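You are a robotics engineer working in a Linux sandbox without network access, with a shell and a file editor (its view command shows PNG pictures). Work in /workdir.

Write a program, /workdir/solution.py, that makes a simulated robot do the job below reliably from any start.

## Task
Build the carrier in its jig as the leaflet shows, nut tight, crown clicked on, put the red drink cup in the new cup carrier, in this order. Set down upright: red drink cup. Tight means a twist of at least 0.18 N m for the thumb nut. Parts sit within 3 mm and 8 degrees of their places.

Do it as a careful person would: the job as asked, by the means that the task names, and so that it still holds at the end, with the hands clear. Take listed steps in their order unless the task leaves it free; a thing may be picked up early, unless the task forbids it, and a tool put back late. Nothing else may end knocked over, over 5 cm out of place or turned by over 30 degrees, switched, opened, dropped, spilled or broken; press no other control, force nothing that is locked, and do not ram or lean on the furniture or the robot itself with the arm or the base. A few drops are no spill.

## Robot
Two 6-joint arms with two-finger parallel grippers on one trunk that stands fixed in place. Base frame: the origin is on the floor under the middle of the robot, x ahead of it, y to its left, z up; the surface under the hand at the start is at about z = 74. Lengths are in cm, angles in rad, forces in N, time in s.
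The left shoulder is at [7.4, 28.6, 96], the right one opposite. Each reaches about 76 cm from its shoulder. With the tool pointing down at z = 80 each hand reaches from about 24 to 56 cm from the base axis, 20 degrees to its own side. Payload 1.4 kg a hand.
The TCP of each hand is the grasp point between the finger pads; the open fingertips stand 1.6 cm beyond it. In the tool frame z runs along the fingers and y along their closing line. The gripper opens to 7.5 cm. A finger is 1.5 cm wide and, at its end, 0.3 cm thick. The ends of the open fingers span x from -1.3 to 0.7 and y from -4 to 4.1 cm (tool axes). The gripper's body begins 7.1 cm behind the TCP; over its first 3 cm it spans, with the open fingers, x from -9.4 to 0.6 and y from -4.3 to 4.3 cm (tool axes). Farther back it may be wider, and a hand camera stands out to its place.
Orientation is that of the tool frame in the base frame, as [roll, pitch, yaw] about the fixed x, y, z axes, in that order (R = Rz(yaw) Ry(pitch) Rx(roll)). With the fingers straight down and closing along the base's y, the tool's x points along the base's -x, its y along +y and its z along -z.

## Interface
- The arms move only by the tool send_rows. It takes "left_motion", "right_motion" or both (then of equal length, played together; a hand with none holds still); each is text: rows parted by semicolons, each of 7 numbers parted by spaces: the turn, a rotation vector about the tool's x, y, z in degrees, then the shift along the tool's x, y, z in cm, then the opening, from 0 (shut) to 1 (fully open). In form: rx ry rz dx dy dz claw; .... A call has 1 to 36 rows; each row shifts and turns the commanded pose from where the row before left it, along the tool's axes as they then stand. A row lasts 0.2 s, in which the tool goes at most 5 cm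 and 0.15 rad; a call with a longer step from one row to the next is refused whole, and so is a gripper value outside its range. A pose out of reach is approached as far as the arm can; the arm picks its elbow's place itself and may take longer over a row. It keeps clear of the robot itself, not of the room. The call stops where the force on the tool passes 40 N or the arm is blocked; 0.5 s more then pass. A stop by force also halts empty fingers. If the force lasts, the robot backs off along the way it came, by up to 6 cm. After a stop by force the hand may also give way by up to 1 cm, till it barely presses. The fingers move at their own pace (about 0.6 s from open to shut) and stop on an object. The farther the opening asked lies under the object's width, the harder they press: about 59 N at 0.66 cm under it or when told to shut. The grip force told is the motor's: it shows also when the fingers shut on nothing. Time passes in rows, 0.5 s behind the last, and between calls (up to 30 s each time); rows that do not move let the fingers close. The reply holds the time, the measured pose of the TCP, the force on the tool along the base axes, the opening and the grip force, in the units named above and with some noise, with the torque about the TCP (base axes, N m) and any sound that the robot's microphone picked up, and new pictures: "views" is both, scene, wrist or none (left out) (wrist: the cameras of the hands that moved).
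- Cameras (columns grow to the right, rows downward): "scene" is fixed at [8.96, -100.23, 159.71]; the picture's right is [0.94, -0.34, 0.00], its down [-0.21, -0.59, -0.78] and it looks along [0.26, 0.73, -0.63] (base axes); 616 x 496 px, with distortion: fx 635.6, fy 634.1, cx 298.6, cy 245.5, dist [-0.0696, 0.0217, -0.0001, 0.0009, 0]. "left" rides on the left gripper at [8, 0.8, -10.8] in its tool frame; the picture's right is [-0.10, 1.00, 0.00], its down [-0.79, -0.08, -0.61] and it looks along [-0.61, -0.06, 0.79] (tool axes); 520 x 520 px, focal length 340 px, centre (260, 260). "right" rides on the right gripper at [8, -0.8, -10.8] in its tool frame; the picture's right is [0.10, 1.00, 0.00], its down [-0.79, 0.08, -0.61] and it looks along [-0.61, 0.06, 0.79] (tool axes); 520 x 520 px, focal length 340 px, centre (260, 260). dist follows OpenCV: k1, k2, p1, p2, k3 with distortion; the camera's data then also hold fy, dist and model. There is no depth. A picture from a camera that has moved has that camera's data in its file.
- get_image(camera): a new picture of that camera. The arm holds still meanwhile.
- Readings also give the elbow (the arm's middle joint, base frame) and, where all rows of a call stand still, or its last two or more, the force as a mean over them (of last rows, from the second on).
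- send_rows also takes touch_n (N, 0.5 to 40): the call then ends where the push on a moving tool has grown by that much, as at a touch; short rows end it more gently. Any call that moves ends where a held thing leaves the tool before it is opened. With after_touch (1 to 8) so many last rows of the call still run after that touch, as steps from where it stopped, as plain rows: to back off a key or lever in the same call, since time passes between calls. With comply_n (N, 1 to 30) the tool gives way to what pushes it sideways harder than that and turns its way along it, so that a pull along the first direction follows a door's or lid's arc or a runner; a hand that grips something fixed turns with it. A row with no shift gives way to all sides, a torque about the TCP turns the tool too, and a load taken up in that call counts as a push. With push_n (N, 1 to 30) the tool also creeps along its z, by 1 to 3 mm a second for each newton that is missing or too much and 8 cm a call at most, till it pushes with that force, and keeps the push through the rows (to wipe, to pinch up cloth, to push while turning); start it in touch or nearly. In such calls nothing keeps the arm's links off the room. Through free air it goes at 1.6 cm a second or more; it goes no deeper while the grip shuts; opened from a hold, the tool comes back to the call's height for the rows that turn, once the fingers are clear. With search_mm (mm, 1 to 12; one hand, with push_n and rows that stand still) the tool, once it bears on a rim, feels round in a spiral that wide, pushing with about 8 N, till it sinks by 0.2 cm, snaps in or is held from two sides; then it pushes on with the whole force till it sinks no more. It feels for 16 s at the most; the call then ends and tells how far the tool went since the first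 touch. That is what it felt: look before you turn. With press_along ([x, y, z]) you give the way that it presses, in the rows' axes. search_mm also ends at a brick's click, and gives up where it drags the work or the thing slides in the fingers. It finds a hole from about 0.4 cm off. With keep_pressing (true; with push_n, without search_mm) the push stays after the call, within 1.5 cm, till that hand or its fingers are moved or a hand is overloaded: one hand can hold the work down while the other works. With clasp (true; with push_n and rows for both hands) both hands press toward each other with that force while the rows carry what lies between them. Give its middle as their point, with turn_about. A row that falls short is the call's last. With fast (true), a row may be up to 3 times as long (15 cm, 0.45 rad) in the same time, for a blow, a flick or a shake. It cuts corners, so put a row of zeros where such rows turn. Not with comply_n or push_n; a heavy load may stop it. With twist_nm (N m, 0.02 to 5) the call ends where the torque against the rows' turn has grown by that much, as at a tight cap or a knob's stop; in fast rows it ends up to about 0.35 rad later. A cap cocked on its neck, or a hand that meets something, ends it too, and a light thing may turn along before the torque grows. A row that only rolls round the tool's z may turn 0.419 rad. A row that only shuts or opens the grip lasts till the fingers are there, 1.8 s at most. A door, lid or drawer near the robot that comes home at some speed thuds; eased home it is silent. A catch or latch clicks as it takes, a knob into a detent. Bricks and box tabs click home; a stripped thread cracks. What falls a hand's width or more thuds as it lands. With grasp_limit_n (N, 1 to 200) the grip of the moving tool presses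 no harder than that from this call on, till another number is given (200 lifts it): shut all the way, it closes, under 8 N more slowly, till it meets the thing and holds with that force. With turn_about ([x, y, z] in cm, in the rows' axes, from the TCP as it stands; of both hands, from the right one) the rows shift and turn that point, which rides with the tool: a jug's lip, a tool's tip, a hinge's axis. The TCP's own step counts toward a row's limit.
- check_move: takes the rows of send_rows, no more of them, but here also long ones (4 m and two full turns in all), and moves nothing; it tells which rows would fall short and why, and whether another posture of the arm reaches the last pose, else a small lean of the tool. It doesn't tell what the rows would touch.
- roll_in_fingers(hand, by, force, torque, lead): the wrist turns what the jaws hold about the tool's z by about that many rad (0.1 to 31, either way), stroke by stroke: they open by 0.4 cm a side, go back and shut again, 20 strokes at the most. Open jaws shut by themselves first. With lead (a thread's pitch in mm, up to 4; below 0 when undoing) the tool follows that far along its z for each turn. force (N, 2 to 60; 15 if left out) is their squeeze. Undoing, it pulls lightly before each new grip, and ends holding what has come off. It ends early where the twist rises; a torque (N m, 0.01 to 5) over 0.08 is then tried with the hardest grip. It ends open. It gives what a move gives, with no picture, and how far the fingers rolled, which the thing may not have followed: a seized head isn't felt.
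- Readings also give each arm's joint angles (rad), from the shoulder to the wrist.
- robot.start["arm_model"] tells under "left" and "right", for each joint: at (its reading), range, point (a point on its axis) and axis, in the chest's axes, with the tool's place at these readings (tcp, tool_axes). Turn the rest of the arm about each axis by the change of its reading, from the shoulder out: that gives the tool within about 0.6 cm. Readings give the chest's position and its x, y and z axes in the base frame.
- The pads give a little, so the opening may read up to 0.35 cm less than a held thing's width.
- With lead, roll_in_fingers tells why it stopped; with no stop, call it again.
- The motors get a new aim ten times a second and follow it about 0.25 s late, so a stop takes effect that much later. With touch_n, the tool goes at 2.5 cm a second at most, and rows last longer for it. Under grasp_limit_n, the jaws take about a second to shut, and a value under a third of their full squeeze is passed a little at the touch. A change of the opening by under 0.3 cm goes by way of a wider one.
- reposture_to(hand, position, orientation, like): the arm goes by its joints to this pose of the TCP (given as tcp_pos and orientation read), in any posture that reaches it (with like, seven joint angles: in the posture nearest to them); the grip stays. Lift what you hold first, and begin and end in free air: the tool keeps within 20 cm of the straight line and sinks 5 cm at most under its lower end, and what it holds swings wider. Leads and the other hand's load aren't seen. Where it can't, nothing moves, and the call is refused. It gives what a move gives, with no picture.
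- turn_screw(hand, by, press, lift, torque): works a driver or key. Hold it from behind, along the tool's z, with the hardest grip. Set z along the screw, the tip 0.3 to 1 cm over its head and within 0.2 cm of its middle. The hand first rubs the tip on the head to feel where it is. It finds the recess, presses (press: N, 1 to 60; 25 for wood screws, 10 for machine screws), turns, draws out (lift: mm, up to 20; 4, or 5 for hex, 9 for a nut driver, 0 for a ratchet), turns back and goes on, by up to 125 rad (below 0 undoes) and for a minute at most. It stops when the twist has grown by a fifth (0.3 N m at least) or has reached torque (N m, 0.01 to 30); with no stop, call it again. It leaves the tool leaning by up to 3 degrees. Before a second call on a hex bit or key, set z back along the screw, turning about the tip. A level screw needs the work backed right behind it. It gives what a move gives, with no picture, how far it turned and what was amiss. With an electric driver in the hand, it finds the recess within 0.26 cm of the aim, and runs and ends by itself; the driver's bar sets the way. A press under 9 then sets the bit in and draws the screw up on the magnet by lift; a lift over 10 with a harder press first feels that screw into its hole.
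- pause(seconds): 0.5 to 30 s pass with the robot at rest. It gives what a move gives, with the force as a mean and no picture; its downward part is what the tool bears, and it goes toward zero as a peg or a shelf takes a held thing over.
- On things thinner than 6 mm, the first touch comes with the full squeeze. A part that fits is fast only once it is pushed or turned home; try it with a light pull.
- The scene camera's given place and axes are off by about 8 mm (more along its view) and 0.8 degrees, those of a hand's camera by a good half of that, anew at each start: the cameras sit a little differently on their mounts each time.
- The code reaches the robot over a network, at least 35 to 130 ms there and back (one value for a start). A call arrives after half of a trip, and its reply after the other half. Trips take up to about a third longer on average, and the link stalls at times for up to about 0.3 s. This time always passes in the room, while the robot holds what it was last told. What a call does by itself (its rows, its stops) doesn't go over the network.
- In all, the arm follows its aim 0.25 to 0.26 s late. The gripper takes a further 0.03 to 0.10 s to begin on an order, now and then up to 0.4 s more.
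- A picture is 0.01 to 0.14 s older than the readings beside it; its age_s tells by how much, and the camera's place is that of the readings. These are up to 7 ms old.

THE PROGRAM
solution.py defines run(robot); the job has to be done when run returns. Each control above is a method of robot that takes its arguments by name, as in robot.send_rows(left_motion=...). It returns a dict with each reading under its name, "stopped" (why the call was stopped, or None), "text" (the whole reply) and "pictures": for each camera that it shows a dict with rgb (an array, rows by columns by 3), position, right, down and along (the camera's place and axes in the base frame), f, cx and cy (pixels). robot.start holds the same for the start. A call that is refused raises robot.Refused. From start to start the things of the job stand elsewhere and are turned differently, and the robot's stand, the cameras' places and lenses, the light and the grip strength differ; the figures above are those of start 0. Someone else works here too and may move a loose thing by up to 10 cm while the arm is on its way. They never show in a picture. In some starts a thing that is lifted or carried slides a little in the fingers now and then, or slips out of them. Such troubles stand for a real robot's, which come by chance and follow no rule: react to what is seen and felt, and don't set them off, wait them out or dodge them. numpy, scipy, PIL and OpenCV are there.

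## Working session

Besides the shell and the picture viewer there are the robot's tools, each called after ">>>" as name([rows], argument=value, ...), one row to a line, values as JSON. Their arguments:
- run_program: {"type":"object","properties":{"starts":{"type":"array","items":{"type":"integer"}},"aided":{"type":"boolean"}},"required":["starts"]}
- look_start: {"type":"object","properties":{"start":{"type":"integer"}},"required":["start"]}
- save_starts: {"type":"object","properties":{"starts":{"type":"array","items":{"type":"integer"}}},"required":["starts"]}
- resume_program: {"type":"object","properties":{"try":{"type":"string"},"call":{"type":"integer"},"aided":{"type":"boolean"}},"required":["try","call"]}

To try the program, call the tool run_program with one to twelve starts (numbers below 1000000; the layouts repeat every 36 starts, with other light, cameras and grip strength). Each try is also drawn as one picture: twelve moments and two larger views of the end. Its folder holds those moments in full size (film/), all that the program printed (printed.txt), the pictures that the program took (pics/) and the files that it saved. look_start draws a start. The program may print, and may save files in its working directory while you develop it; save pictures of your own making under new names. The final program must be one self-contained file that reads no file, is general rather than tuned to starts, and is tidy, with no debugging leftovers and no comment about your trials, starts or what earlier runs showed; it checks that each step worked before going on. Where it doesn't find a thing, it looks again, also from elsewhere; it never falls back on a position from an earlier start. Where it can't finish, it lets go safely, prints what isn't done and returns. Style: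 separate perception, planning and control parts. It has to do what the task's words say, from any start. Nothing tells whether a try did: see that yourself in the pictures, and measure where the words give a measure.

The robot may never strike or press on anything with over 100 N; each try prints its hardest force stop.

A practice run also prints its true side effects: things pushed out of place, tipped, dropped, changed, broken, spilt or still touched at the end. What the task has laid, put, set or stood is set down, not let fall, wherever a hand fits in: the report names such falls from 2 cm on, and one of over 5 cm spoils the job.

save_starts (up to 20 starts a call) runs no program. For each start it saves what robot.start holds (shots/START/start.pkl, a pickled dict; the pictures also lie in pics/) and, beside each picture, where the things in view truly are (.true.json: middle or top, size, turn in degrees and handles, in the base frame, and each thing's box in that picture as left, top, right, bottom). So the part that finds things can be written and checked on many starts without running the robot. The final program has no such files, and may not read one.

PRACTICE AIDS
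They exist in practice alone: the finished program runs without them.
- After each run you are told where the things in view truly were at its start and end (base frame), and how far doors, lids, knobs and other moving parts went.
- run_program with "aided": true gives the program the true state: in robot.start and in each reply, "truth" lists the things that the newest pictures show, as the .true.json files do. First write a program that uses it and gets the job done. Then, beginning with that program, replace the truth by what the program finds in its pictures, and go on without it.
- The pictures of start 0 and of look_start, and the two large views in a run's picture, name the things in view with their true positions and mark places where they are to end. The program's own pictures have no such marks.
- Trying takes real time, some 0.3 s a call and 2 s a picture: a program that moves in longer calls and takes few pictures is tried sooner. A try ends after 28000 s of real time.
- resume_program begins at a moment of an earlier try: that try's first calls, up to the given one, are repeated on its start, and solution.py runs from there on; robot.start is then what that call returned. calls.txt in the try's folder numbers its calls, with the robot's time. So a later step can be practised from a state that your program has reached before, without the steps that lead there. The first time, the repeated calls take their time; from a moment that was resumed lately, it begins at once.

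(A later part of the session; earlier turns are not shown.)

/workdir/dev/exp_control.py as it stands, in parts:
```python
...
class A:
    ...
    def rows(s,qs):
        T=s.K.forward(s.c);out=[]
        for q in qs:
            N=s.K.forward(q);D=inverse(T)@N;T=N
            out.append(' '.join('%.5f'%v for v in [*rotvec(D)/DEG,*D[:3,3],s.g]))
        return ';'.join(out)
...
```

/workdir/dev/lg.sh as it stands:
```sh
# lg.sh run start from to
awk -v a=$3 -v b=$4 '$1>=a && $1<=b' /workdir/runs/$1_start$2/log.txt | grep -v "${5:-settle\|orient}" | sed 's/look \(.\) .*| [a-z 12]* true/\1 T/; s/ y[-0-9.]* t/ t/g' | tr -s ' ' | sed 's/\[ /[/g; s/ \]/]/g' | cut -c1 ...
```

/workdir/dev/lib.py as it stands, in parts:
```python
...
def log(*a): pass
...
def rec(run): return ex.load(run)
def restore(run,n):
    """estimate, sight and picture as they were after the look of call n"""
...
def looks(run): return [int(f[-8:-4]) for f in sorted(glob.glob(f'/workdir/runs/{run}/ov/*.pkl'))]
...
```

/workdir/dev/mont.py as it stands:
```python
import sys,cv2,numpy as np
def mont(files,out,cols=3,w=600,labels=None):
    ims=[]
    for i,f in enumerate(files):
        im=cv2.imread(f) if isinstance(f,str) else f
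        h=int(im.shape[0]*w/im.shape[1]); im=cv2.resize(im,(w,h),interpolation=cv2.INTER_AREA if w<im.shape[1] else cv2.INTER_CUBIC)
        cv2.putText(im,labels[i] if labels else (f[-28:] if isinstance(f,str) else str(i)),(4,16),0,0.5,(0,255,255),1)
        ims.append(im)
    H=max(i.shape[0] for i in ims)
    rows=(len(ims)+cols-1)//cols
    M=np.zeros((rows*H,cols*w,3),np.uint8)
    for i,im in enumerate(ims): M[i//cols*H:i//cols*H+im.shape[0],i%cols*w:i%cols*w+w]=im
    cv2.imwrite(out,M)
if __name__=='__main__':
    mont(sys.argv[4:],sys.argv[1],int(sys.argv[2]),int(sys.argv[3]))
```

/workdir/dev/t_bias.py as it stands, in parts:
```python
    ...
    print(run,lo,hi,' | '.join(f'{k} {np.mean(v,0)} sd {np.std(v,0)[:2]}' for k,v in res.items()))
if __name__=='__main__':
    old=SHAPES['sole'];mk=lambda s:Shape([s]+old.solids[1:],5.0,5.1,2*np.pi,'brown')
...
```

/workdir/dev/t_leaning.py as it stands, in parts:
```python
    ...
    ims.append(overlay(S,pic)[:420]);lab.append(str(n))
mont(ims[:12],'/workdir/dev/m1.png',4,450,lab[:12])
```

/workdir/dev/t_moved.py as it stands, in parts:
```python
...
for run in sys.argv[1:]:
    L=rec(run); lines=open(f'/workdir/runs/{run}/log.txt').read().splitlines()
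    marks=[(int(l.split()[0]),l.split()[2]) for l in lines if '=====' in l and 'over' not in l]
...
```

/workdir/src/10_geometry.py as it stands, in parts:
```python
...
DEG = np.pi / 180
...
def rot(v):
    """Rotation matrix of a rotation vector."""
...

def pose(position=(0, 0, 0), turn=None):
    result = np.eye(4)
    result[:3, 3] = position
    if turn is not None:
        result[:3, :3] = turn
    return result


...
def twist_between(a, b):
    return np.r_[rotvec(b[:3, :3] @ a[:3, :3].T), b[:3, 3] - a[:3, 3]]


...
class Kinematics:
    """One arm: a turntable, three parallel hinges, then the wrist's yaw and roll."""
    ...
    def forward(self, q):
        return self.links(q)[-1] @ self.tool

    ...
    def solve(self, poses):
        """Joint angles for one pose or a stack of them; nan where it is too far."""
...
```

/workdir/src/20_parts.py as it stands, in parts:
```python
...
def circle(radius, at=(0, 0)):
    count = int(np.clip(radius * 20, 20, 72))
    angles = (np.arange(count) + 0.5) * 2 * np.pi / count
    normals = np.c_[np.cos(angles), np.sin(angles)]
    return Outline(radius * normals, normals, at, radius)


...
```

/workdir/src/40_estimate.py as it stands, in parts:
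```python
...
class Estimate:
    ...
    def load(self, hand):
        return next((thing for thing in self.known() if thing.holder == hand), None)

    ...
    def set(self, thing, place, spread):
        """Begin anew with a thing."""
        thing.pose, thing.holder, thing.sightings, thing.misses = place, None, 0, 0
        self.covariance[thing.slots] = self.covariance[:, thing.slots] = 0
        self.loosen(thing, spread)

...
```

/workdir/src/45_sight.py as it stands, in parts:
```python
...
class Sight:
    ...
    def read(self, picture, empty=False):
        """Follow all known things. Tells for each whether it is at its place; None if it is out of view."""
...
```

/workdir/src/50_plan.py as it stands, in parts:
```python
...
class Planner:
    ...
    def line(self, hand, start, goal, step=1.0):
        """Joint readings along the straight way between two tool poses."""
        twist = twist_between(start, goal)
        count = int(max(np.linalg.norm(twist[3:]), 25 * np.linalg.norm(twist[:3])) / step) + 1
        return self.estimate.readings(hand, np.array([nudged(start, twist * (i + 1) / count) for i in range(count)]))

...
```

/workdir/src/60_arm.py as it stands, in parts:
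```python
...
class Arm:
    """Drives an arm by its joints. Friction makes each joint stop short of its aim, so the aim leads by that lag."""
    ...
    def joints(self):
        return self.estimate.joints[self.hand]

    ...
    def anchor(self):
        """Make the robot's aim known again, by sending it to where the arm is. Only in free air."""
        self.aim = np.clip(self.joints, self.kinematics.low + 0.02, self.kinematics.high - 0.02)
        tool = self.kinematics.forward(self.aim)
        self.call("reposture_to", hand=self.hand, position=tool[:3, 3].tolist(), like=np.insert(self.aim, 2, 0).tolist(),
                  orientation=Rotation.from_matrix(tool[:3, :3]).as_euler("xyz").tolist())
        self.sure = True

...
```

```bash
cd /workdir && bash dev/lg.sh 033 23 775 850 | grep -v "creep\|route" | cut -c1-130 | head -50;  bash dev/lg.sh 033 23 850 1140 | grep -v "creep\|route" | awk '/hover/{h=$0} /pressed/{print h " => " $0; print "      " t} / T /{t=$0}' | cut -c1-170 | tail -30
```

```text
 775 l T [0. 0.1 5.4] t0 est [-0.04 0.08 5.38] t0.3
 775 stroke [-1.07 0.21 -0.1] 0.13 [0.41 0.57 -0.08]
 775 ===== crown clock 1252 real 1880
 775 seated? crown [-60.5 -360.58 -43.45] 0.11 0.0
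 775 seated? crown [-60.5 -360.58 -43.45] 0.11 0.0
 775 move crown left 1.38 19.23
 778 l T [-12.5 -34. 1.8] t0 est [-11.05 -34.81 1.76] t0.1
 779 l T [-12.5 -34. 1.8] t0 est [-11.05 -34.81 1.76] t0.1
 779 TROUBLE the crown is not as it was
 785 r T [-12.5 -34. 1.8] t0 est [-11.09 -34.83 1.76] t0.2
 785 seated? crown [-60.65 -360.94 -43.02] 0.23 0.0
 785 seated? crown [-60.65 -360.94 -43.02] 0.23 0.0
 785 move crown left 1.43 19.23
 789 lost crown
 789 look l 
 789 TROUBLE the crown is not as it was
 795 r T [-12.5 -34. 1.8] t0 est [-11.13 -34.76 1.76] t0.1
 795 seated? crown [-61.43 -360.33 -42.65] 0.1 0.0
 795 seated? crown [-61.43 -360.33 -42.65] 0.1 0.0
 795 move crown left 1.54 19.23
 799 l T [-12.5 -34. 1.8] t0 est [-10.99 -34.85 1.77] t0.2
 801 l T [-12.5 -34. 1.8] t0 est [-11.04 -34.82 1.77] t0.1
 803 l T [-12.5 -34. 1.8] t0 est [-11.05 -34.81 1.76] t0.0
 818 before grip [-0.91 2.75 -3.23] [-0.2 -0.8 1.5]
 819 gripped 0.9 [-4.2 6. 1.9]
 820 l T [-12.1 -34. 1.8] t0 est [-11.14 -34.72 1.69] t0.4
 822 l T [-12.3 -33.6 3.4] t1 est [-11.07 -34.27 3.49] t1.3
 824 l T [0.9 0.2 11.5] t0 est [0.76 0.23 11.54] t0.6
 826 l T [0.1 0.1 8.9] t1 est [-0.07 0.16 9.05] t1.4
 826 ===== over crown clock 1369 real 1976
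 828 l T [0.4 0.1 8.2] t0 est [0.17 0.09 8.31] t0.3
 842 hover [4.68 -0.77 21.13] [3.7 -0.9 -1.]
 844 l T [0.7 -0.3 8.1] t2 est [0.48 -0.25 8.13] t1.7
 844 pressed [6.41 -3.12 20.85] [0.1 1.1 4.9]
 846 l T [-0.4 0.2 7.5] t1 est [-0.69 0.16 7.57] t1.0
 860 hover [3.5 -0.93 19.11] [1.7 -0.6 3.9] =>  862 pressed [3.35 -2.85 20.57] [0.1 1.3 5.7]
       862 l T [0.4 -0.3 8.] t1 est [0.15 -0.26 8.12] t1.2
 878 hover [0.52 -1.53 18.04] [1.2 -0.8 -0.1] =>  880 pressed [2.87 -2.95 13.16] [0. 0.3 3.4]
       880 l T [0.3 -0.2 7.3] t4 est [0.06 -0.2 7.39] t3.3
 896 hover [6.86 -0.73 22.7] [4.8 -0.1 -0.3] =>  898 pressed [9.84 -2.68 20.94] [2.4 1.7 5.5]
       898 l T [1. -0.2 8.1] t3 est [0.84 -0.21 8.18] t2.6
 914 hover [3.52 -1.6 20.15] [-0.2 -0.3 1.3] =>  916 pressed [3.75 -2.92 20.18] [1.1 1.1 7.]
       916 l T [0.4 -0.3 8.] t1 est [0.22 -0.29 8.11] t1.1
 932 hover [8.33 -1.1 21.2] [6.2 -1.2 -0.3] =>  934 pressed [8.67 -2.33 20.4] [2.8 2.5 8.5]
       934 l T [0.9 -0.3 8.] t2 est [0.72 -0.27 8.13] t1.6
 950 hover [4.16 -0.12 21.39] [0.6 0.2 0.7] =>  952 pressed [3.7 -2.2 14.01] [-0.9 0.7 1.8]
       952 l T [0.4 -0.3 7.4] t1 est [0.21 -0.26 7.5] t1.1
 968 hover [4.8 0.44 19.77] [5.3 -0.3 0.4] =>  970 pressed [6.15 -0.05 20.1] [2. 1.1 5.7]
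       970 l T [0.7 0. 8.] t2 est [0.49 -0.03 8.11] t1.8
 986 hover [5.68 -1.62 20.73] [4.9 -1. -0.8] =>  988 pressed [9.13 -2.43 20.37] [2.5 0.6 5.8]
       988 l T [1. -0.3 8.1] t2 est [0.79 -0.3 8.14] t1.9
1004 hover [2.32 -1.51 20.77] [2.3 -1.2 -1.1] => 1006 pressed [4.27 -2.42 19.95] [1.4 1. 6.9]
      1006 l T [0.5 -0.3 8.] t1 est [0.29 -0.32 8.1] t1.2
1022 hover [3.77 -2.56 19.91] [1.3 1.3 2.5] => 1024 pressed [3.97 -3.47 19.81] [-0.1 1.3 7.4]
      1024 l T [0.5 -0.4 8.] t1 est [0.28 -0.44 8.09] t0.9
1040 hover [7.82 0.21 24.81] [4.3 0.5 -0.3] => 1042 pressed [12.01 -0.39 20.62] [3.4 2.4 7.5]
      1042 l T [1.2 -0.2 8.1] t2 est [1.04 -0.12 8.17] t2.3
1058 hover [4.27 -1.37 21.99] [3.6 -0.9 -1.] => 1060 pressed [8.54 -3.84 20.32] [1.5 1.3 5.7]
      1060 l T [0.9 -0.5 8.1] t2 est [0.69 -0.47 8.14] t1.8
1076 hover [0.56 0.46 13.09] [4.2 -0.4 -1.8] => 1078 pressed [1.35 -0.18 10.46] [4.6 0.6 -1.]
      1078 l T [0.2 -0.1 7.1] t0 est [0.01 -0.11 7.16] t0.4
1130 hover [-0.08 -0.04 18.79] [4.4 -2.4 -1.] => 1132 pressed [0.74 -0.82 7.65] [0.1 0.7 0.4]
      1132 l T [0.2 -0.2 6.8] t0 est [0.1 -0.15 6.86] t0.5
1130 hover [-0.08 -0.04 18.79] [4.4 -2.4 -1.] => 1134 pressed [0.4 -0.13 0.67] [1.6 -0.5 1.5]
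      1134 l T [0.1 -0.1 6.1] t0 est [0.08 -0.08 6.16] t0.4
```

```bash
cd /workdir && awk '$1>=826 && $1<=900' runs/033_start23/log.txt | grep "creep\|hover\|pressed" | tr -s ' ' | cut -c1-100; cd dev; cat > /tmp/t2.py <<'EOF'
exec(open('/workdir/dev/lib.py').read())
run='033_start23'
for n in looks(run):
    if 800<=n<=920 or 1070<n<1135:
        S=pickle.load(open(f'/workdir/runs/{run}/ov/{n:04d}.pkl','rb'));a=S['arm left']
        print(n,a['lag'][1]/DEG,a['lag'][-1]/DEG,S['est']['joints']['left'])
EOF
python3 /tmp/t2.py; awk '$1>=40 && $1<=174' ../runs/033_start28/log.txt | grep "true" | sed 's/.*| sole//' | tr -s ' ' | awk 'NR%2==1' | head -20
```

```text
 832 creep [ 4.24 -0.37 2.23]
 837 creep [ 3.3 -0.21 2.1 ]
 842 creep [ 4.68 -0.77 4.63]
 842 hover [ 4.68 -0.77 21.13] [ 3.7 -0.9 -1. ]
 844 pressed [ 6.41 -3.12 20.85] [0.1 1.1 4.9]
 850 creep [ 1.33 -1.81 0.89]
 855 creep [ 2.5 -0.4 1.59]
 860 creep [ 4.13 -1.16 2.61]
 860 hover [ 3.5 -0.93 19.11] [ 1.7 -0.6 3.9]
 862 pressed [ 3.35 -2.85 20.57] [0.1 1.3 5.7]
 868 creep [ 4.07 -0.53 3.6 ]
 873 creep [ 3.08 -1.01 3.35]
 878 creep [ 0.09 -0.69 1.54]
 878 hover [ 0.52 -1.53 18.04] [ 1.2 -0.8 -0.1]
 880 pressed [ 2.87 -2.95 13.16] [0. 0.3 3.4]
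 886 creep [ 4.4 -1.05 2.7 ]
 891 creep [ 1.01 -1.12 -1.1 ]
 896 creep [ 6.55 -1.84 6.2 ]
 896 hover [ 6.86 -0.73 22.7 ] [ 4.8 -0.1 -0.3]
 898 pressed [ 9.84 -2.68 20.94] [2.4 1.7 5.5]
801 [0.87 2.04 0.57 1.25 0.88 1.02] [0.56 2.46 1.96 0.82 0.5  0.08] [0.97 1.23 0.62 0.93 1.67 1.84]
803 [0.95 2.04 0.93 1.25 0.88 1.02] [0.56 2.54 1.96 1.42 0.58 0.08] [0.97 1.23 0.63 0.93 1.67 1.84]
820 [0.97 2.   0.6  1.42 0.9  1.02] [-0.1   1.79  1.58  0.67  0.66  0.08] [0.97 1.24 0.71 0.83 1.67 1.84]
822 [0.97 2.   0.6  1.   0.9  1.02] [-0.1   2.    1.53  0.67  0.66  0.08] [0.97 1.22 0.65 0.92 1.67 1.84]
824 [0.97 0.64 0.6  0.22 0.9  1.02] [-0.18  2.    0.43  0.67  1.16  0.21] [0.18 0.88 1.   0.98 1.3  0.62]
826 [0.97 0.64 1.61 0.22 0.9  1.02] [-0.18  2.69  0.43  2.02  1.22  0.29] [0.19 0.88 1.09 0.91 1.29 0.61]
828 [0.97 0.64 2.01 0.22 0.9  1.02] [-0.18  2.77  0.43  2.53  1.3   0.17] [0.18 0.88 1.12 0.86 1.28 0.6 ]
844 [ 0.8   0.48  2.28 -0.17  0.67  1.22] [-0.18  3.27 -0.18  2.85  1.36  0.25] [0.19 0.88 1.16 0.81 1.26 0.6 ]
846 [0.88 0.48 2.28 0.34 0.81 1.07] [-0.18  3.26 -0.18  2.85  1.36  0.25] [0.19 0.87 1.19 0.83 1.28 0.61]
862 [ 0.85 -0.    2.28 -0.23  0.73  1.39] [-0.05  3.27 -0.29  2.7   1.3   0.16] [0.19 0.87 1.17 0.81 1.28 0.6 ]
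864 [ 0.85 -0.18  2.28 -0.27  0.64  1.39] [-0.05  3.27 -0.3   2.7   1.3   0.16] [0.19 0.89 1.12 0.86 1.29 0.6 ]
880 [ 0.94 -0.02  2.25 -0.26  0.69  1.25] [-0.02  3.27 -0.3   2.5   1.15  0.33] [0.19 0.89 1.17 0.81 1.28 0.61]
882 [ 0.92 -0.03  2.25 -0.29  0.62  1.25] [-0.02  3.27 -0.3   2.5   1.15  0.33] [0.2  0.91 1.05 0.93 1.33 0.61]
898 [ 0.92 -0.03  2.28 -0.22  0.62  1.58] [-0.19  3.27 -0.3   3.16  1.15  0.08] [0.19 0.91 1.1  0.85 1.27 0.61]
900 [ 0.89 -0.03  2.28 -0.07  0.45  1.58] [-0.19  3.27 -0.3   3.16  1.15  0.16] [0.2  0.89 1.09 0.9  1.31 0.61]
916 [ 0.97 -0.09  2.28 -0.24  0.45  1.47] [-0.02  3.27 -0.3   2.85  1.28  0.06] [0.2  0.9  1.12 0.86 1.29 0.6 ]
918 [ 0.97 -0.11  2.28 -0.28  0.61  1.47] [-0.02  3.27 -0.3   2.85  1.28 -0.04] [0.2  0.9  1.06 0.91 1.3  0.6 ]
1078 [ 0.76 -0.09  2.28 -0.12  0.55  1.66] [-0.12  3.21 -0.3   2.55  1.25 -0.01] [0.19 0.91 1.11 0.86 1.28 0.6 ]
1081 [ 0.76 -0.09  2.28 -0.22  0.55  1.66] [-0.12  3.24 -0.3   2.55  1.25 -0.01] [0.19 0.9  1.02 0.96 1.29 0.6 ]
1083 [ 0.88 -0.08  2.28 -0.22  0.55  1.66] [-0.12  3.24 -0.3   2.58  1.2  -0.18] [0.29 0.57 1.81 0.56 1.24 0.35]
1095 [0.97 0.12 2.07 0.43 0.55 1.62] [-0.12  2.72 -0.16  2.25  1.28 -0.18] [0.3  0.47 1.72 0.72 1.24 0.36]
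1097 [1.03 0.61 1.55 0.43 0.91 1.62] [-0.12  2.72 -0.16  1.87  1.28 -0.25] [ 0.81  0.36  1.96  0.49  1.76 -0.47]
1099 [1.07 0.95 1.19 0.43 0.96 1.54] [-0.12  2.72 -0.16  1.58  1.28 -0.25] [ 0.81  0.42  2.    0.38  1.77 -0.46]
1101 [1.07 1.14 1.02 0.43 0.96 1.54] [-0.12  2.72 -0.16  1.33  1.28 -0.25] [ 0.81  0.47  2.02  0.31  1.77 -0.46]
1113 [1.07 1.18 0.78 1.1  1.12 1.54] [-0.12  1.9   0.24  1.01  0.87 -0.25] [ 0.81  0.53  2.04  0.25  1.78 -0.46]
1115 [1.07 1.18 0.78 1.08 1.12 1.54] [-0.12  1.98  0.75  1.01  0.87 -0.25] [ 0.81  0.47  2.02  0.34  1.78 -0.46]
1117 [1.07 1.09 0.78 1.11 1.12 1.54] [-0.17  1.98  0.83  1.01  0.36 -0.09] [ 0.58  0.79  1.15  0.87  1.75 -0.49]
1119 [1.07 0.6  1.39 1.11 1.36 1.54] [-0.14  1.98  0.83  1.67  0.36 -0.08] [ 0.57  0.82  1.21  0.8   1.76 -0.51]
1121 [1.07 0.6  1.51 1.11 1.44 1.54] [-0.14  2.06  0.83  1.83  0.36 -0.08] [ 0.57  0.82  1.24  0.76  1.76 -0.51]
1132 [1.02 0.6  2.13 0.67 1.77 1.54] [-0.14  2.82  0.22  2.35  0.12 -0.08] [ 0.58  0.82  1.29  0.68  1.77 -0.51]
1134 [1.02 0.6  2.13 0.67 1.77 1.54] [-0.14  2.82  0.22  2.35  0.12 -0.08] [ 0.58  0.83  1.3   0.66  1.77 -0.51]
 true [ 0.8 -0.2 5.6] y0.0 t1 est [ 0.79 -0.16 5.66] y-0.3 t0.6
 true [0.6 0.1 4.1] y0.0 t0 est [0.47 0.15 4.11] y0.1 t0.3
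 true [ 0.9 -0.2 4.1] y0.0 t0 est [ 0.93 -0.12 4.1 ] y-0.0 t0.4
 true [ 1. -0.2 4.1] y0.0 t1 est [ 0.99 -0.12 4.11] y0.1 t0.4
 true [0.9 0.1 4. ] y0.0 t0 est [0.85 0.11 4.03] y0.2 t0.1
 true [0.6 0. 4.1] y0.0 t0 est [0.43 0.1 4.08] y0.2 t0.4
 true [ 0.9 -0.2 4.1] y0.0 t0 est [ 0.9 -0.15 4.1 ] y-0.1 t0.4
 true [0.7 0.3 4.1] y0.0 t0 est [0.59 0.35 4.09] y0.2 t0.2
 true [ 1. -0.2 4.1] y0.0 t0 est [ 0.97 -0.14 4.11] y-0.1 t0.4
 true [ 1.1 -0.1 4.1] y0.0 t0 est [ 1.05 -0.01 4.11] y-0.0 t0.2
 true [0.8 0.1 4.1] y0.0 t0 est [0.78 0.13 4.08] y0.2 t0.2
 true [ 1. -0.1 4.1] y0.0 t0 est [ 0.93 -0.09 4.12] y-0.3 t0.1
 true [0.9 0.2 4.1] y0.0 t0 est [0.84 0.22 4.1 ] y0.0 t0.2
 true [ 0.7 -0.1 3.8] y0.0 t0 est [ 0.71 -0.04 3.79] y0.1 t0.2
```

```bash
cd /workdir/dev; cat > /tmp/t3.py <<'EOF'
exec(open('/workdir/dev/lib.py').read())
import re,os
lim=2.2*Arm.LAG+0.3*DEG
for d in sorted(glob.glob('/workdir/runs/03[123]_start*')):
    run=d.split('/')[-1];L=looks(run);rows=[];hand=None
    for l in open(d+'/log.txt'):
        if ' move ' in l: hand=l.split()[-3]
        if ' hover ' in l:
            n=int(l.split()[0]);k=[m for m in L if m>=n]
            if not k or hand is None: continue
            a=pickle.load(open(f'{d}/ov/{k[0]:04d}.pkl','rb'))['arm '+hand]
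            e=np.array(re.findall(r'\[([^\]]*)\]',l)[0].split(),float)
            rows.append((hand,a['lag'][1]/DEG,a['lag'][-1]/DEG,np.hypot(*e[:2]),((a['lag'][1]>lim-.12*DEG)|(a['lag'][-1]>lim-.12*DEG))[:5].any()))
    R=[r for r in rows if r[0]=='left']
    if R: print(run[2:],len(R),'lim %.2f'%np.mean([r[4] for r in R]),'err %.1f'%np.median([r[3] for r in R]),np.median([r[1] for r in R],0)[:5],np.median([r[2] for r in R],0)[:5])
EOF
python3 /tmp/t3.py
```

```text
1_start14 6 lim 0.00 err 1.0 [0.39 1.42 0.81 1.34 0.82] [0.21 2.46 1.2  1.44 0.72]
1_start19 15 lim 0.00 err 0.8 [0.25 1.33 0.46 1.42 0.89] [0.43 2.09 1.16 1.05 1.14]
1_start22 12 lim 0.08 err 0.5 [0.36 1.47 0.49 1.28 0.9 ] [0.56 2.24 1.18 1.14 0.76]
1_start23 3 lim 0.00 err 1.2 [0.25 0.78 0.8  0.75 0.76] [0.56 2.8  0.4  1.57 0.81]
2_start0 6 lim 0.00 err 0.8 [0.48 1.33 0.93 1.22 0.98] [0.45 2.46 1.33 1.25 0.72]
2_start1 9 lim 0.00 err 0.8 [0.24 1.29 0.67 1.23 0.97] [0.36 2.36 0.95 1.01 0.94]
2_start2 8 lim 0.12 err 0.7 [0.5  1.39 0.73 0.91 1.13] [0.37 2.33 0.86 0.9  1.01]
2_start23 23 lim 0.61 err 1.7 [ 0.52  1.36 -0.3   1.11  0.95] [0.22 2.59 2.28 1.17 0.7 ]
2_start24 3 lim 0.00 err 1.3 [0.39 1.3  0.56 0.74 0.73] [0.46 2.94 0.94 1.39 0.64]
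2_start27 9 lim 0.11 err 1.1 [ 0.32  1.58 -0.02  1.12  0.89] [0.34 2.05 1.26 0.69 1.09]
2_start28 8 lim 0.00 err 1.2 [0.53 1.75 0.11 1.43 0.92] [0.38 2.22 1.51 0.57 0.78]
2_start29 7 lim 0.00 err 0.7 [0.37 1.51 0.29 1.26 1.05] [0.26 2.12 1.31 0.9  1.14]
2_start32 4 lim 0.25 err 1.1 [0.5  1.55 0.58 0.85 0.95] [0.36 2.19 1.01 1.01 0.85]
2_start34 13 lim 0.08 err 1.0 [0.4  1.15 1.06 0.93 0.87] [0.44 2.65 0.56 1.29 0.96]
2_start35 4 lim 0.00 err 0.4 [0.3  1.67 0.79 1.07 0.89] [0.46 2.57 1.5  1.85 0.77]
2_start5 11 lim 0.18 err 0.9 [ 0.45  1.5  -0.18  1.66  0.97] [0.26 1.91 1.74 0.85 0.63]
3_start23 36 lim 0.56 err 2.1 [0.58 1.06 0.41 0.92 0.77] [0.37 2.59 0.62 1.13 0.91]
3_start28 19 lim 0.00 err 1.3 [0.48 1.47 0.47 1.27 0.81] [0.33 2.35 1.19 0.94 0.89]
3_start34 8 lim 0.12 err 0.5 [0.46 0.96 1.27 0.66 1.03] [0.17 2.66 0.29 1.58 0.75]
```

```bash
cd /workdir/dev; cat ex.py | head -40; cat > /tmp/t4.py <<'EOF'
exec(open('/workdir/dev/lib.py').read())
run,a,b,hand=sys.argv[1],int(sys.argv[2]),int(sys.argv[3]),sys.argv[4]
L=rec(run);E,S,pic,d=restore(run,a);K=E.kinematics[hand]
aim=pickle.load(open(f'/workdir/runs/{run}/ov/{a:04d}.pkl','rb'))['arm '+hand]['aim'];T=K.forward(aim);q0=E.joints[hand];a0=aim
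for n in range(a+1,b):
    name,k,r=L[n]
    if hand+'_motion' not in k: print(n,name);continue
    for row in k[hand+'_motion'].split(';'):
        v=np.array(row.split(),float);T=T@pose(v[3:6],rot(v[:3]*DEG))
    aim=K.solve(T);q=np.array(r[hand+'_joint angles'])[Kinematics.JOINTS]
    if not k.get('views'): print(n,'daim',((aim-a0)/DEG)[1:4],'dq',((q-q0)/DEG)[1:4],'aim-q',((aim-q)/DEG)[1:4],r[hand+'_force'])
    q0,a0=q,aim
EOF
python3 /tmp/t4.py 033_start23 820 866 left
```

```text
import numpy as np,pickle,cv2,sys
from kin0 import *
np.set_printoptions(precision=2,suppress=True,linewidth=170)
def Rof(o): return Rot.from_euler('xyz',o).as_matrix()
class Rec:
    def __init__(s,robot):
        s.r=robot;s.start=robot.start;s.f=open('rec.pkl','wb');s.save('start',{},robot.start);s.last=robot.start;s.Refused=robot.Refused
    def save(s,n,k,r):
        d=dict(r); d['pictures']={c:{**{a:b for a,b in p.items() if a!='rgb'},'png':cv2.imencode('.png',p['rgb'])[1]} for c,p in r.get('pictures',{}).items()}
        pickle.dump((n,k,d),s.f);s.f.flush()
    def __getattr__(s,n):
        def f(**k):
            r=getattr(s.r,n)(**k);s.save(n,k,r)
            if n not in('check_move','get_image'): s.last=r
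            return r
        return f
def load(run):
    out=[];f=open(f'/workdir/runs/{run}/rec.pkl','rb')
    while True:
        try: n,k,d=pickle.load(f)
        except EOFError: break
        for p in d['pictures'].values(): p['rgb']=cv2.imdecode(p.pop('png'),1)
        out.append((n,k,d))
    return out
class Arm:
    def __init__(s,robot,h):
        s.r=robot;s.h=h;s.p=np.array(robot.start[h+'_tcp_pos']);s.R=Rof(robot.start[h+'_orientation']);s.g=1
        s.k=Kin(robot.start,h); s.q=s.k.q0.copy()
        s.cam=np.array([8,.8 if h=='left' else -.8,-10.8])
    def ok(s,p,R):
        q,e=s.k.ik(np.array(p,float),R,s.q)
        return e<.02 and q[2]>.35 and (q>s.k.lim[:,0]+.03).all() and (q<s.k.lim[:,1]-.03).all()
    def move(s,p,R=None,views='wrist',step=3,g=None,wait=1,**k):
        p=np.array(p,float); R=s.R if R is None else R
        if g is not None: s.g=g
        rv=logm(s.R.T@R)
        n=int(max(np.linalg.norm(p-s.p)/step,np.linalg.norm(rv)/0.12))+1
        for i in range(1,n+1):
            if not s.ok(s.p+(p-s.p)*i/n,s.R@rotm(rv*i/n)): print('UNREACH',p,i,n); return None
        rows=[];Rc=s.R
821 daim [-5.11 -4.5   6.03] dq [-0.92 -3.27  5.16] aim-q [-2.14 -1.51  0.73] [-0.3, 1.3, -2.5]
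823 daim [-17.72  23.21   2.86] dq [-19.6   20.17   3.9 ] aim-q [-0.26  1.53 -0.3 ] [-4.9, 0.3, -1.2]
825 daim [-2.6   6.6  -6.92] dq [ 0.29  5.1  -4.3 ] aim-q [-3.15  3.03 -2.92] [4.6, 0.1, -1.9]
827 daim [-0.67  1.85 -2.63] dq [ 0.11  1.72 -2.69] aim-q [-3.81  3.16 -2.86] [5.8, -0.5, -1.2]
829 daim [ 0.14  0.64 -0.84] dq [ 0.    0.29 -0.57] aim-q [-3.68  3.51 -3.13] [5.6, -0.4, -1.4]
830 daim [ 0.06  0.48 -0.83] dq [ 0.    0.23 -0.34] aim-q [-3.61  3.77 -3.61] [4.0, -0.5, -1.0]
831 daim [ 0.04  0.31 -0.6 ] dq [-0.4   0.86 -1.09] aim-q [-3.17  3.22 -3.12] [5.2, -0.9, 0.9]
832 daim [-0.29  0.21 -0.29] dq [-0.17  0.4  -0.4 ] aim-q [-3.29  3.03 -3.01] [6.0, -0.7, 0.8]
833 daim [-0.6  -3.84  5.01] dq [-0.34 -1.78  2.12] aim-q [-3.55  0.96 -0.12] [-0.3, 0.7, -3.7]
834 daim [ 0.1   2.93 -3.58] dq [0.11 0.   0.  ] aim-q [-3.57  3.89 -3.7 ] [2.0, 0.3, -0.7]
835 daim [ 0.    0.33 -0.54] dq [ 0.    1.09 -1.78] aim-q [-3.57  3.13 -2.46] [5.4, -0.7, -1.2]
836 daim [-0.    0.42 -0.  ] dq [0.   0.63 0.  ] aim-q [-3.57  2.92 -2.46] [3.0, -1.2, -1.9]
837 daim [ 4.33  0.18 -0.52] dq [ 0.4   0.17 -0.23] aim-q [ 0.36  2.93 -2.75] [-0.8, 0.6, 1.6]
838 daim [-4.31 -3.42  4.42] dq [-0.4  -2.81  2.69] aim-q [-3.55  2.32 -1.03] [-0.8, -0.3, -3.0]
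839 daim [-0.07  2.5  -3.06] dq [ 0.11  1.6  -1.2 ] aim-q [-3.73  3.21 -2.88] [6.2, -1.2, -0.6]
840 daim [ 0.26  0.49 -0.82] dq [ 0.    0.63 -0.97] aim-q [-3.47  3.07 -2.73] [5.5, -0.4, -0.9]
841 daim [ 0.    0.25 -0.31] dq [ 0.    0.17 -0.29] aim-q [-3.47  3.15 -2.75] [2.8, 0.7, -2.3]
842 daim [ 0.    0.18 -0.27] dq [0. 0. 0.] aim-q [-3.47  3.34 -3.02] [3.7, -0.9, -1.0]
843 daim [ 4.61  1.32 -2.15] dq [ 0.57  0.4  -1.03] aim-q [ 0.56  4.25 -4.13] [0.8, 0.9, 5.2]
845 daim [-4.68  0.    6.15] dq [-0.86  1.6   1.32] aim-q [-3.25  2.65  0.69] [5.9, -0.2, 0.0]
847 daim [-0.14 -3.96  0.4 ] dq [-0.23 -2.52  1.2 ] aim-q [-3.16  1.21 -0.11] [0.3, 0.0, -2.1]
848 daim [ 3.86  2.26 -3.64] dq [ 0.69  0.52 -1.09] aim-q [ 0.02  2.95 -2.66] [-0.4, -0.1, 0.2]
849 daim [-3.33  0.42 -0.52] dq [-0.06  1.03 -0.92] aim-q [-3.26  2.34 -2.26] [5.3, -0.2, -1.2]
850 daim [-0.    0.19  2.54] dq [-0.11  0.06  0.11] aim-q [-3.14  2.47  0.16] [4.5, -1.2, -1.9]
851 daim [-0.68 -3.17  1.87] dq [-0.23 -2.01  2.46] aim-q [-3.6   1.31 -0.43] [-0.4, -0.8, -3.1]
852 daim [ 0.09  2.26 -3.01] dq [ 0.11  1.03 -0.97] aim-q [-3.63  2.53 -2.47] [5.6, -0.7, -0.8]
853 daim [ 0.25  0.49 -0.73] dq [ 0.    0.57 -0.92] aim-q [-3.37  2.45 -2.28] [5.2, -1.6, -1.8]
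854 daim [-0.    0.25 -0.26] dq [ 0.    0.   -0.17] aim-q [-3.37  2.7  -2.37] [4.4, -0.4, -1.8]
855 daim [ 3.67  0.18 -0.35] dq [ 0.23  0.23 -0.4 ] aim-q [ 0.07  2.65 -2.32] [0.6, 0.5, 0.7]
856 daim [-3.87 -3.14  3.98] dq [-0.4  -1.89  2.18] aim-q [-3.4   1.4  -0.52] [-0.2, 0.0, -2.2]
857 daim [-0.08  2.22 -2.54] dq [ 0.06  0.4  -0.23] aim-q [-3.54  3.23 -2.83] [5.3, -1.9, -1.1]
858 daim [ 0.    0.49 -0.99] dq [ 0.    0.86 -0.86] aim-q [-3.54  2.85 -2.96] [4.1, -0.5, -1.2]
859 daim [-0.    0.25 -0.57] dq [ 0.    0.34 -0.92] aim-q [-3.54  2.76 -2.61] [5.3, -1.2, -1.3]
860 daim [ 3.8   0.18 -0.  ] dq [ 0.34  0.17 -0.4 ] aim-q [-0.08  2.77 -2.21] [1.7, -0.6, 3.9]
861 daim [ 0.81  1.31 -2.21] dq [ 0.06  0.11 -0.17] aim-q [ 0.67  3.97 -4.24] [0.2, 1.4, 6.2]
863 daim [-0.56 -5.17  6.48] dq [ 0.8  -2.69  2.69] aim-q [-0.69  1.38 -0.34] [-6.4, -1.2, -1.2]
865 daim [-3.31  2.09 -2.58] dq [-0.06  0.    0.  ] aim-q [-3.94  3.47 -2.92] [6.0, -0.2, -0.4]
```

```bash
cd /workdir/dev; cat > t_b.py <<'EOF'
exec(open('/workdir/dev/lib.py').read())
def series(run,hand):
    L=rec(run);K=Kinematics(L[0][2],hand);T=K.forward(K.zero);q0=K.zero;out=[];marks=[]
    for n in range(1,len(L)):
        name,k,r=L[n];q=np.array(r[hand+'_joint angles'])[Kinematics.JOINTS]
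        if name=='reposture_to' and k['hand']==hand: T=pose(k['position'],Rotation.from_euler('xyz',k['orientation']).as_matrix());marks.append(n)
        if hand+'_motion' in k:
            aims=[K.solve(T)]
            for row in k[hand+'_motion'].split(';'):
                v=np.array(row.split(),float);T=T@pose(v[3:6],rot(v[:3]*DEG));aims.append(K.solve(T))
            aims=np.array(aims);d=np.diff(aims,axis=0);way=np.zeros(6)
            for x in d: way=np.where(abs(x)>.05*DEG,np.sign(x),way)
            ok=(abs(q-q0)>.5*DEG)&(np.sign(q-q0)==way)
            out.append(np.r_[n,np.where(ok,way,0),(aims[-1]-q)/DEG,q])
        q0=q
    return np.array(out),marks
if __name__=='__main__':
    ims=[]
    for run in sys.argv[2:]:
        o,marks=series(run,sys.argv[1]);im=np.full((330,1400,3),255,np.uint8);sx=1380/max(o[-1,0],800)
        for j in range(3):
            y0=55+110*j;cv2.line(im,(0,y0),(1400,y0),(0,0,0))
            for g in(-2,2):cv2.line(im,(0,y0+g*12),(1400,y0+g*12),(220,220,220))
            for r in o:
                if r[2+j]: cv2.circle(im,(int(r[0]*sx),int(y0-12*r[8+j])),2,(0,0,255) if r[2+j]>0 else (255,0,0),-1)
        for m in marks: cv2.line(im,(int(m*sx),0),(int(m*sx),330),(0,160,0))
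        for l in open(f'/workdir/runs/{run}/log.txt'):
            if '=====' in l and 'over' not in l: cv2.putText(im,l.split()[2][:4],(int(int(l.split()[0])*sx),10),0,.4,(0,0,0))
        ims.append(im)
    cv2.imwrite('/workdir/dev/m1.png',np.vstack(ims))
EOF
python3 t_b.py left 033_start23 032_start23 033_start34
```

```text
(no output)
```

View /workdir/dev/m1.png

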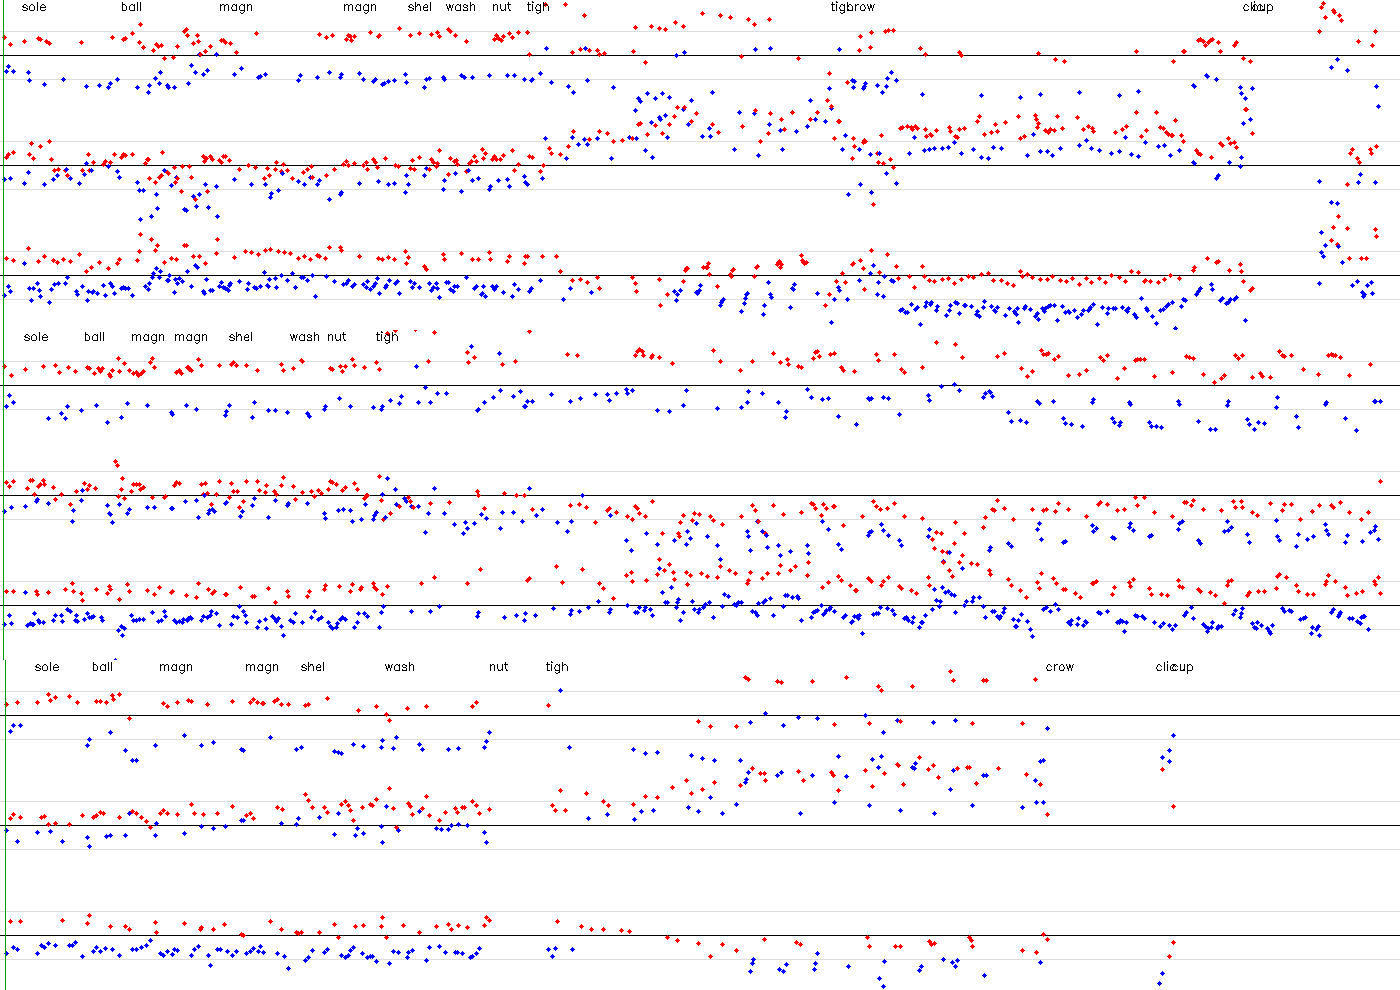

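```bash
cd /workdir/dev; cat > /tmp/t5.py <<'EOF'
exec(open('/workdir/dev/lib.py').read())
run,a,b,hand=sys.argv[1],int(sys.argv[2]),int(sys.argv[3]),sys.argv[4]
L=rec(run);K=Kinematics(L[0][2],hand);T=K.forward(K.zero);keys=set()
for n in range(1,b):
    name,k,r=L[n];q=np.array(r[hand+'_joint angles'])[Kinematics.JOINTS]
    if name=='reposture_to' and k['hand']==hand: T=pose(k['position'],Rotation.from_euler('xyz',k['orientation']).as_matrix())
    keys|=set(r)
    if hand+'_motion' not in k: continue
    rows=k[hand+'_motion'].split(';')
    for row in rows:
        v=np.array(row.split(),float);T=T@pose(v[3:6],rot(v[:3]*DEG))
    tw=twist_between(K.forward(q),T)
    if n>=a and not k.get('views'): print(n,len(rows),'g%.2f'%v[6],'d',np.round(tw[3:],1),'rot',np.round(tw[:3]/DEG,1),'F',r[hand+'_force'])
print(keys)
EOF
python3 /tmp/t5.py 033_start34 316 385 left
```

```text
318 28 g0.56 d [-0.1 -0.2 -1. ] rot [ 0.9 -0.2  0.8] F [2.0, -0.4, 1.7]
320 4 g0.56 d [-0.4 -0.1 -1.7] rot [1.2 0.4 0.7] F [-0.1, 0.0, 1.2]
322 3 g0.56 d [-0.4 -0.  -1.5] rot [1.4 0.5 0.9] F [0.3, 0.5, 2.4]
323 3 g0.56 d [-0.3 -0.  -0.6] rot [1.5 0.6 0.6] F [-5.2, 2.9, 0.7]
324 1 g0.00 d [-0.4 -0.1 -0.9] rot [1.1 0.6 0.5] F [-1.5, 1.8, 1.5]
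325 20 g0.00 d [-2.4  0.9 -2.9] rot [ 2.7  5.6 -1.7] F [1.6, -2.1, 9.2]
326 2 g0.00 d [-0.2 -0.1 -0.1] rot [-0.   0.3 -0.1] F [-4.8, 3.6, 0.1]
327 1 g0.56 d [-0.5  0.  -0.6] rot [ 0.5  1.  -0.1] F [-3.7, 2.6, -0.3]
328 22 g0.56 d [-0.   0.5  1.7] rot [ 0.3 -0.9  1.2] F [3.8, -3.2, -1.1]
330 3 g0.56 d [ 0.7 -0.6  1.7] rot [-1.  -3.2  0.5] F [3.4, -1.7, -1.3]
331 3 g0.56 d [ 0.7 -0.8  2.1] rot [-1.2 -3.7  0.3] F [3.9, -0.7, -1.1]
332 3 g0.56 d [ 0.3 -0.6  1.7] rot [-0.7 -2.7  0.2] F [6.9, -3.3, -0.3]
333 1 g0.00 d [ 0.3 -0.6  1.7] rot [-0.7 -2.6  0.2] F [2.5, -0.7, -0.7]
334 19 g0.00 d [-2.2  0.7 -1.7] rot [ 2.2  4.3 -1.7] F [2.8, -2.5, 7.1]
335 2 g0.00 d [-0.2 -0.1 -0. ] rot [ 0.   0.3 -0. ] F [-1.3, 0.8, 1.3]
336 1 g0.56 d [-0.3 -0.  -0.2] rot [0.3 0.5 0.1] F [-2.7, 1.4, 0.0]
337 22 g0.56 d [-0.2  0.5  1.6] rot [ 0.5 -0.8  1.4] F [5.5, -3.2, -0.2]
339 1 g0.00 d [-0.1  0.4  1.6] rot [ 0.3 -1.   1. ] F [4.0, -2.4, -0.1]
340 19 g0.00 d [-2.1  0.9 -1.7] rot [ 2.3  4.5 -1.6] F [2.8, -1.2, 6.4]
341 2 g0.00 d [-0.2  0.  -0.1] rot [ 0.1  0.3 -0. ] F [-6.1, 4.5, -2.9]
342 1 g0.56 d [-0.3  0.  -0.3] rot [ 0.1  0.4 -0. ] F [-4.6, 2.5, -0.2]
343 21 g0.56 d [-0.3  0.5  1.5] rot [ 0.8 -0.8  1.2] F [6.1, -3.3, -0.1]
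345 3 g0.56 d [0.4 0.1 1.6] rot [-0.4 -2.6  0.9] F [4.0, -2.8, -0.7]
346 1 g0.00 d [0.4 0.1 1.6] rot [-0.4 -2.2  0.9] F [4.5, -2.9, 0.3]
347 20 g0.00 d [-2.2  0.8 -1.6] rot [ 2.2  4.4 -1.5] F [4.0, -3.8, 6.5]
348 2 g0.00 d [-0.1 -0.1 -0. ] rot [ 0.1  0.2 -0. ] F [-5.8, 3.5, 0.3]
349 1 g0.56 d [-0.5  0.2 -0.7] rot [0.6 1.  0.1] F [-4.9, 3.8, 0.0]
350 22 g0.56 d [-0.1  0.5  1.7] rot [ 0.2 -1.   1.3] F [5.3, -3.6, -1.1]
352 3 g0.56 d [ 0.9 -0.1  2.2] rot [-1.3 -3.4  1.1] F [-1.7, 0.8, -1.8]
353 4 g0.56 d [-0.4  0.2 -1.5] rot [-0.2  1.5  1. ] F [0.8, -0.6, 1.3]
354 1 g0.00 d [-0.4  0.1 -1.4] rot [-0.1  1.4  0.8] F [-1.0, -0.1, 2.9]
355 19 g0.00 d [-2.   0.6 -1.5] rot [ 1.5  4.  -1.7] F [3.9, -1.9, 6.6]
356 2 g0.00 d [-0.1 -0.2 -0. ] rot [-0.1  0.1 -0. ] F [-5.5, 3.0, -2.3]
357 1 g0.56 d [-0.3 -0.1 -0.1] rot [ 0.1  0.4 -0. ] F [-2.5, 1.0, -0.4]
358 21 g0.56 d [-0.1  0.6  1.7] rot [ 0.4 -0.8  1.3] F [5.6, -3.7, -0.8]
360 3 g0.56 d [-0.9  1.  -1.5] rot [2.3 2.3 1. ] F [-1.1, 0.5, 0.5]
361 1 g0.00 d [-0.9  0.9 -1.5] rot [2.2 2.  0.8] F [-5.3, 1.9, 1.8]
362 19 g0.00 d [-2.1  0.6 -1.8] rot [ 1.7  4.2 -1.9] F [3.8, -2.9, 6.6]
363 2 g0.00 d [-0.1 -0.   0. ] rot [-0.1  0.2  0.5] F [-6.1, 2.9, -2.8]
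364 1 g0.56 d [-0.2 -0.1 -0.1] rot [0.  0.4 0.3] F [-4.6, 2.4, 0.2]
365 21 g0.56 d [-0.1  0.6  1.6] rot [ 0.6 -1.1  1.4] F [5.4, -3.4, -0.7]
367 3 g0.56 d [0.7 0.  1.6] rot [-0.6 -2.8  1.3] F [6.1, -3.1, -0.4]
368 3 g0.56 d [ 0.2 -0.2 -1. ] rot [-0.7  0.1  0.9] F [-4.6, 2.3, -0.6]
369 3 g0.56 d [-0.7  0.2 -1.7] rot [ 0.2  1.8 -0.7] F [1.7, -0.8, 1.7]
370 1 g0.00 d [-0.4  0.1 -1.3] rot [ 0.   1.2 -0.5] F [-1.7, 0.2, 2.4]
371 19 g0.00 d [-2.1  0.7 -1.8] rot [ 1.8  4.3 -1.5] F [4.3, -2.8, 7.6]
372 2 g0.00 d [-0.2 -0.2 -0. ] rot [-0.1 -0.2 -0. ] F [-6.9, 3.3, -2.4]
373 1 g0.56 d [-0.5  0.1 -0.4] rot [ 0.3  0.5 -0. ] F [-5.7, 3.1, 0.2]
374 21 g0.56 d [-0.1  0.6  1.7] rot [ 0.5 -1.1  1.4] F [5.1, -3.8, 0.1]
376 3 g0.56 d [-0.1  0.6  1.6] rot [ 0.6 -1.2  1.2] F [4.4, -3.0, -0.2]
377 1 g0.00 d [0.  0.5 1.6] rot [ 0.3 -1.4  1. ] F [4.0, -2.8, 0.6]
378 20 g0.00 d [-2.1  0.6 -1.5] rot [ 1.4  3.9 -1.4] F [5.8, -2.8, 6.4]
379 2 g0.00 d [-0.2 -0.1 -0.1] rot [-0.1  0.   0. ] F [-3.3, 1.7, 0.1]
380 1 g0.56 d [-0.1 -0.1 -0.1] rot [-0.3 -0.  -0. ] F [-1.7, 0.8, -0.5]
381 21 g0.56 d [-0.1  0.6  1.5] rot [ 0.5 -1.1  1.2] F [5.7, -4.1, -0.6]
383 1 g0.00 d [0.  0.5 1.5] rot [ 0.4 -1.4  0.8] F [5.0, -3.5, -0.1]
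384 19 g0.00 d [-2.1  0.6 -1.6] rot [ 1.4  4.  -1.7] F [3.6, -3.4, 7.4]
{'clock', 'left_torque', 'right_grip_force', 'chest position', 'right_force', 'right_elbow', 'chest axes', 'right_joint angles', 'left_mean force', 'left_orientation', 'text', 'right_orientation', "left joints allow a turn about the tool's z of", 'right_width', 'left_elbow', 'left_force', 'right_torque', 'left_width', 'stopped', 'left_grip_force', 'right_tcp_pos', 'truth', 'left_joint angles', "right joints allow a turn about the tool's z of", 'left_tcp_pos', 'pictures', 'right_mean force'}
```

```bash
cd /workdir/dev; python3 /tmp/t5.py 033_start34 385 680 left | awk '$2>12 || $1>600' | cut -c1-100 | head -70
```

```text
387 21 g0.56 d [-0.   0.5  1.6] rot [ 0.3 -1.3  1.1] F [3.8, -1.6, -0.7]
390 20 g0.00 d [-2.   0.5 -1.5] rot [ 1.5  3.9 -1.9] F [2.4, -2.3, 6.2]
393 21 g0.56 d [0.  0.5 1.6] rot [ 0.3 -1.5  1. ] F [4.2, -2.1, -0.4]
398 20 g0.00 d [-1.8  0.5 -1.6] rot [ 1.2  3.6 -1.3] F [3.0, -1.8, 6.6]
401 21 g0.56 d [-0.2  0.5  1.6] rot [ 0.2 -1.   1.1] F [5.8, -3.7, -0.5]
404 19 g0.00 d [-1.9  0.8 -1.5] rot [ 1.3  3.6 -1.7] F [2.5, -1.5, 4.6]
407 22 g0.56 d [-0.   0.7  1.7] rot [ 0.3 -1.3  1.4] F [4.5, -3.3, -0.9]
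411 20 g0.00 d [-1.9  0.6 -1.4] rot [ 1.1  3.5 -1.8] F [3.6, -2.6, 7.6]
414 21 g0.56 d [-0.1  0.7  1.6] rot [ 0.2 -1.2  1. ] F [5.6, -3.0, 0.1]
418 20 g0.00 d [-2.   0.9 -1.6] rot [ 1.8  3.7 -1.2] F [6.4, -4.0, 6.8]
421 23 g0.56 d [-0.1  0.7  1.8] rot [ 0.2 -1.2  1.4] F [4.5, -2.7, -0.5]
426 20 g0.00 d [-1.9  0.9 -1.6] rot [ 1.6  3.6 -1.7] F [3.2, -2.7, 6.2]
429 21 g0.56 d [0.1 0.6 1.8] rot [ 0.1 -1.8  1.2] F [2.0, -1.1, -0.9]
447 22 g0.56 d [0.1 0.6 1.7] rot [ 0.1 -1.7  1.3] F [2.3, -1.9, -0.6]
466 23 g0.56 d [-0.1  0.7  1.7] rot [ 0.3 -1.4  1.4] F [4.0, -1.9, -0.9]
486 22 g0.56 d [-0.1  0.8  1.6] rot [ 0.6 -1.   1.4] F [5.3, -3.7, -1.9]
506 23 g0.56 d [-0.1  0.8  1.7] rot [ 0.6 -1.2  1.3] F [4.3, -2.5, 0.1]
524 23 g0.56 d [0.  0.7 1.8] rot [ 0.2 -1.5  1.4] F [2.9, -2.1, -0.5]
544 23 g0.56 d [-0.2  0.8  1.7] rot [ 0.6 -1.2  1.3] F [4.7, -3.1, -1.0]
566 23 g0.56 d [-0.1  0.8  1.7] rot [ 0.5 -1.2  1.5] F [4.4, -3.2, -0.4]
595 21 g0.56 d [-0.1  0.6  1.8] rot [ 0.  -1.4  1. ] F [2.7, -2.2, -1.5]
601 3 g0.00 d [-0.1 -0.  -0.2] rot [-0.1 -0.3  0.1] F [-7.3, 3.7, 0.5]
602 1 g0.56 d [-0.8  0.3 -0.9] rot [0.7 1.1 0.2] F [-4.9, 2.6, 0.5]
603 5 g0.56 d [0.5 0.2 1.8] rot [-0.7 -2.8  1.1] F [5.7, -3.4, -0.2]
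605 5 g0.56 d [0.1 0.2 2.4] rot [-0.5 -2.   0.9] F [-0.6, 0.4, -1.5]
607 21 g0.56 d [-0.5  0.3  0.1] rot [-0.2 -1.2 -0.6] F [1.4, 1.4, 1.1]
672 28 g0.00 d [-0.3  0.   1.3] rot [-1.1 -1.5  0.3] F [5.0, -2.3, 0.3]
674 9 g0.00 d [0.3 0.3 1. ] rot [ 0.1 -2.5 -0.8] F [5.6, -3.0, 1.8]
675 6 g0.00 d [-0.4  0.7 -0.7] rot [ 1.5 -0.2 -0.7] F [0.9, -0.4, 1.0]
676 6 g0.00 d [-1.3  1.2 -2.6] rot [ 3.1  2.2 -0.6] F [3.2, -2.5, 7.2]
677 4 g0.00 d [0.3 0.2 1.1] rot [-0.  -2.4 -0.6] F [-3.3, 1.5, -1.9]
678 7 g0.00 d [-0.4  0.8  0.2] rot [ 1.2 -0.   1.2] F [-4.3, 2.1, -1.4]
{'stopped', 'right_force', 'chest axes', 'left_mean force', 'truth', 'right_mean force', 'pictures',
```

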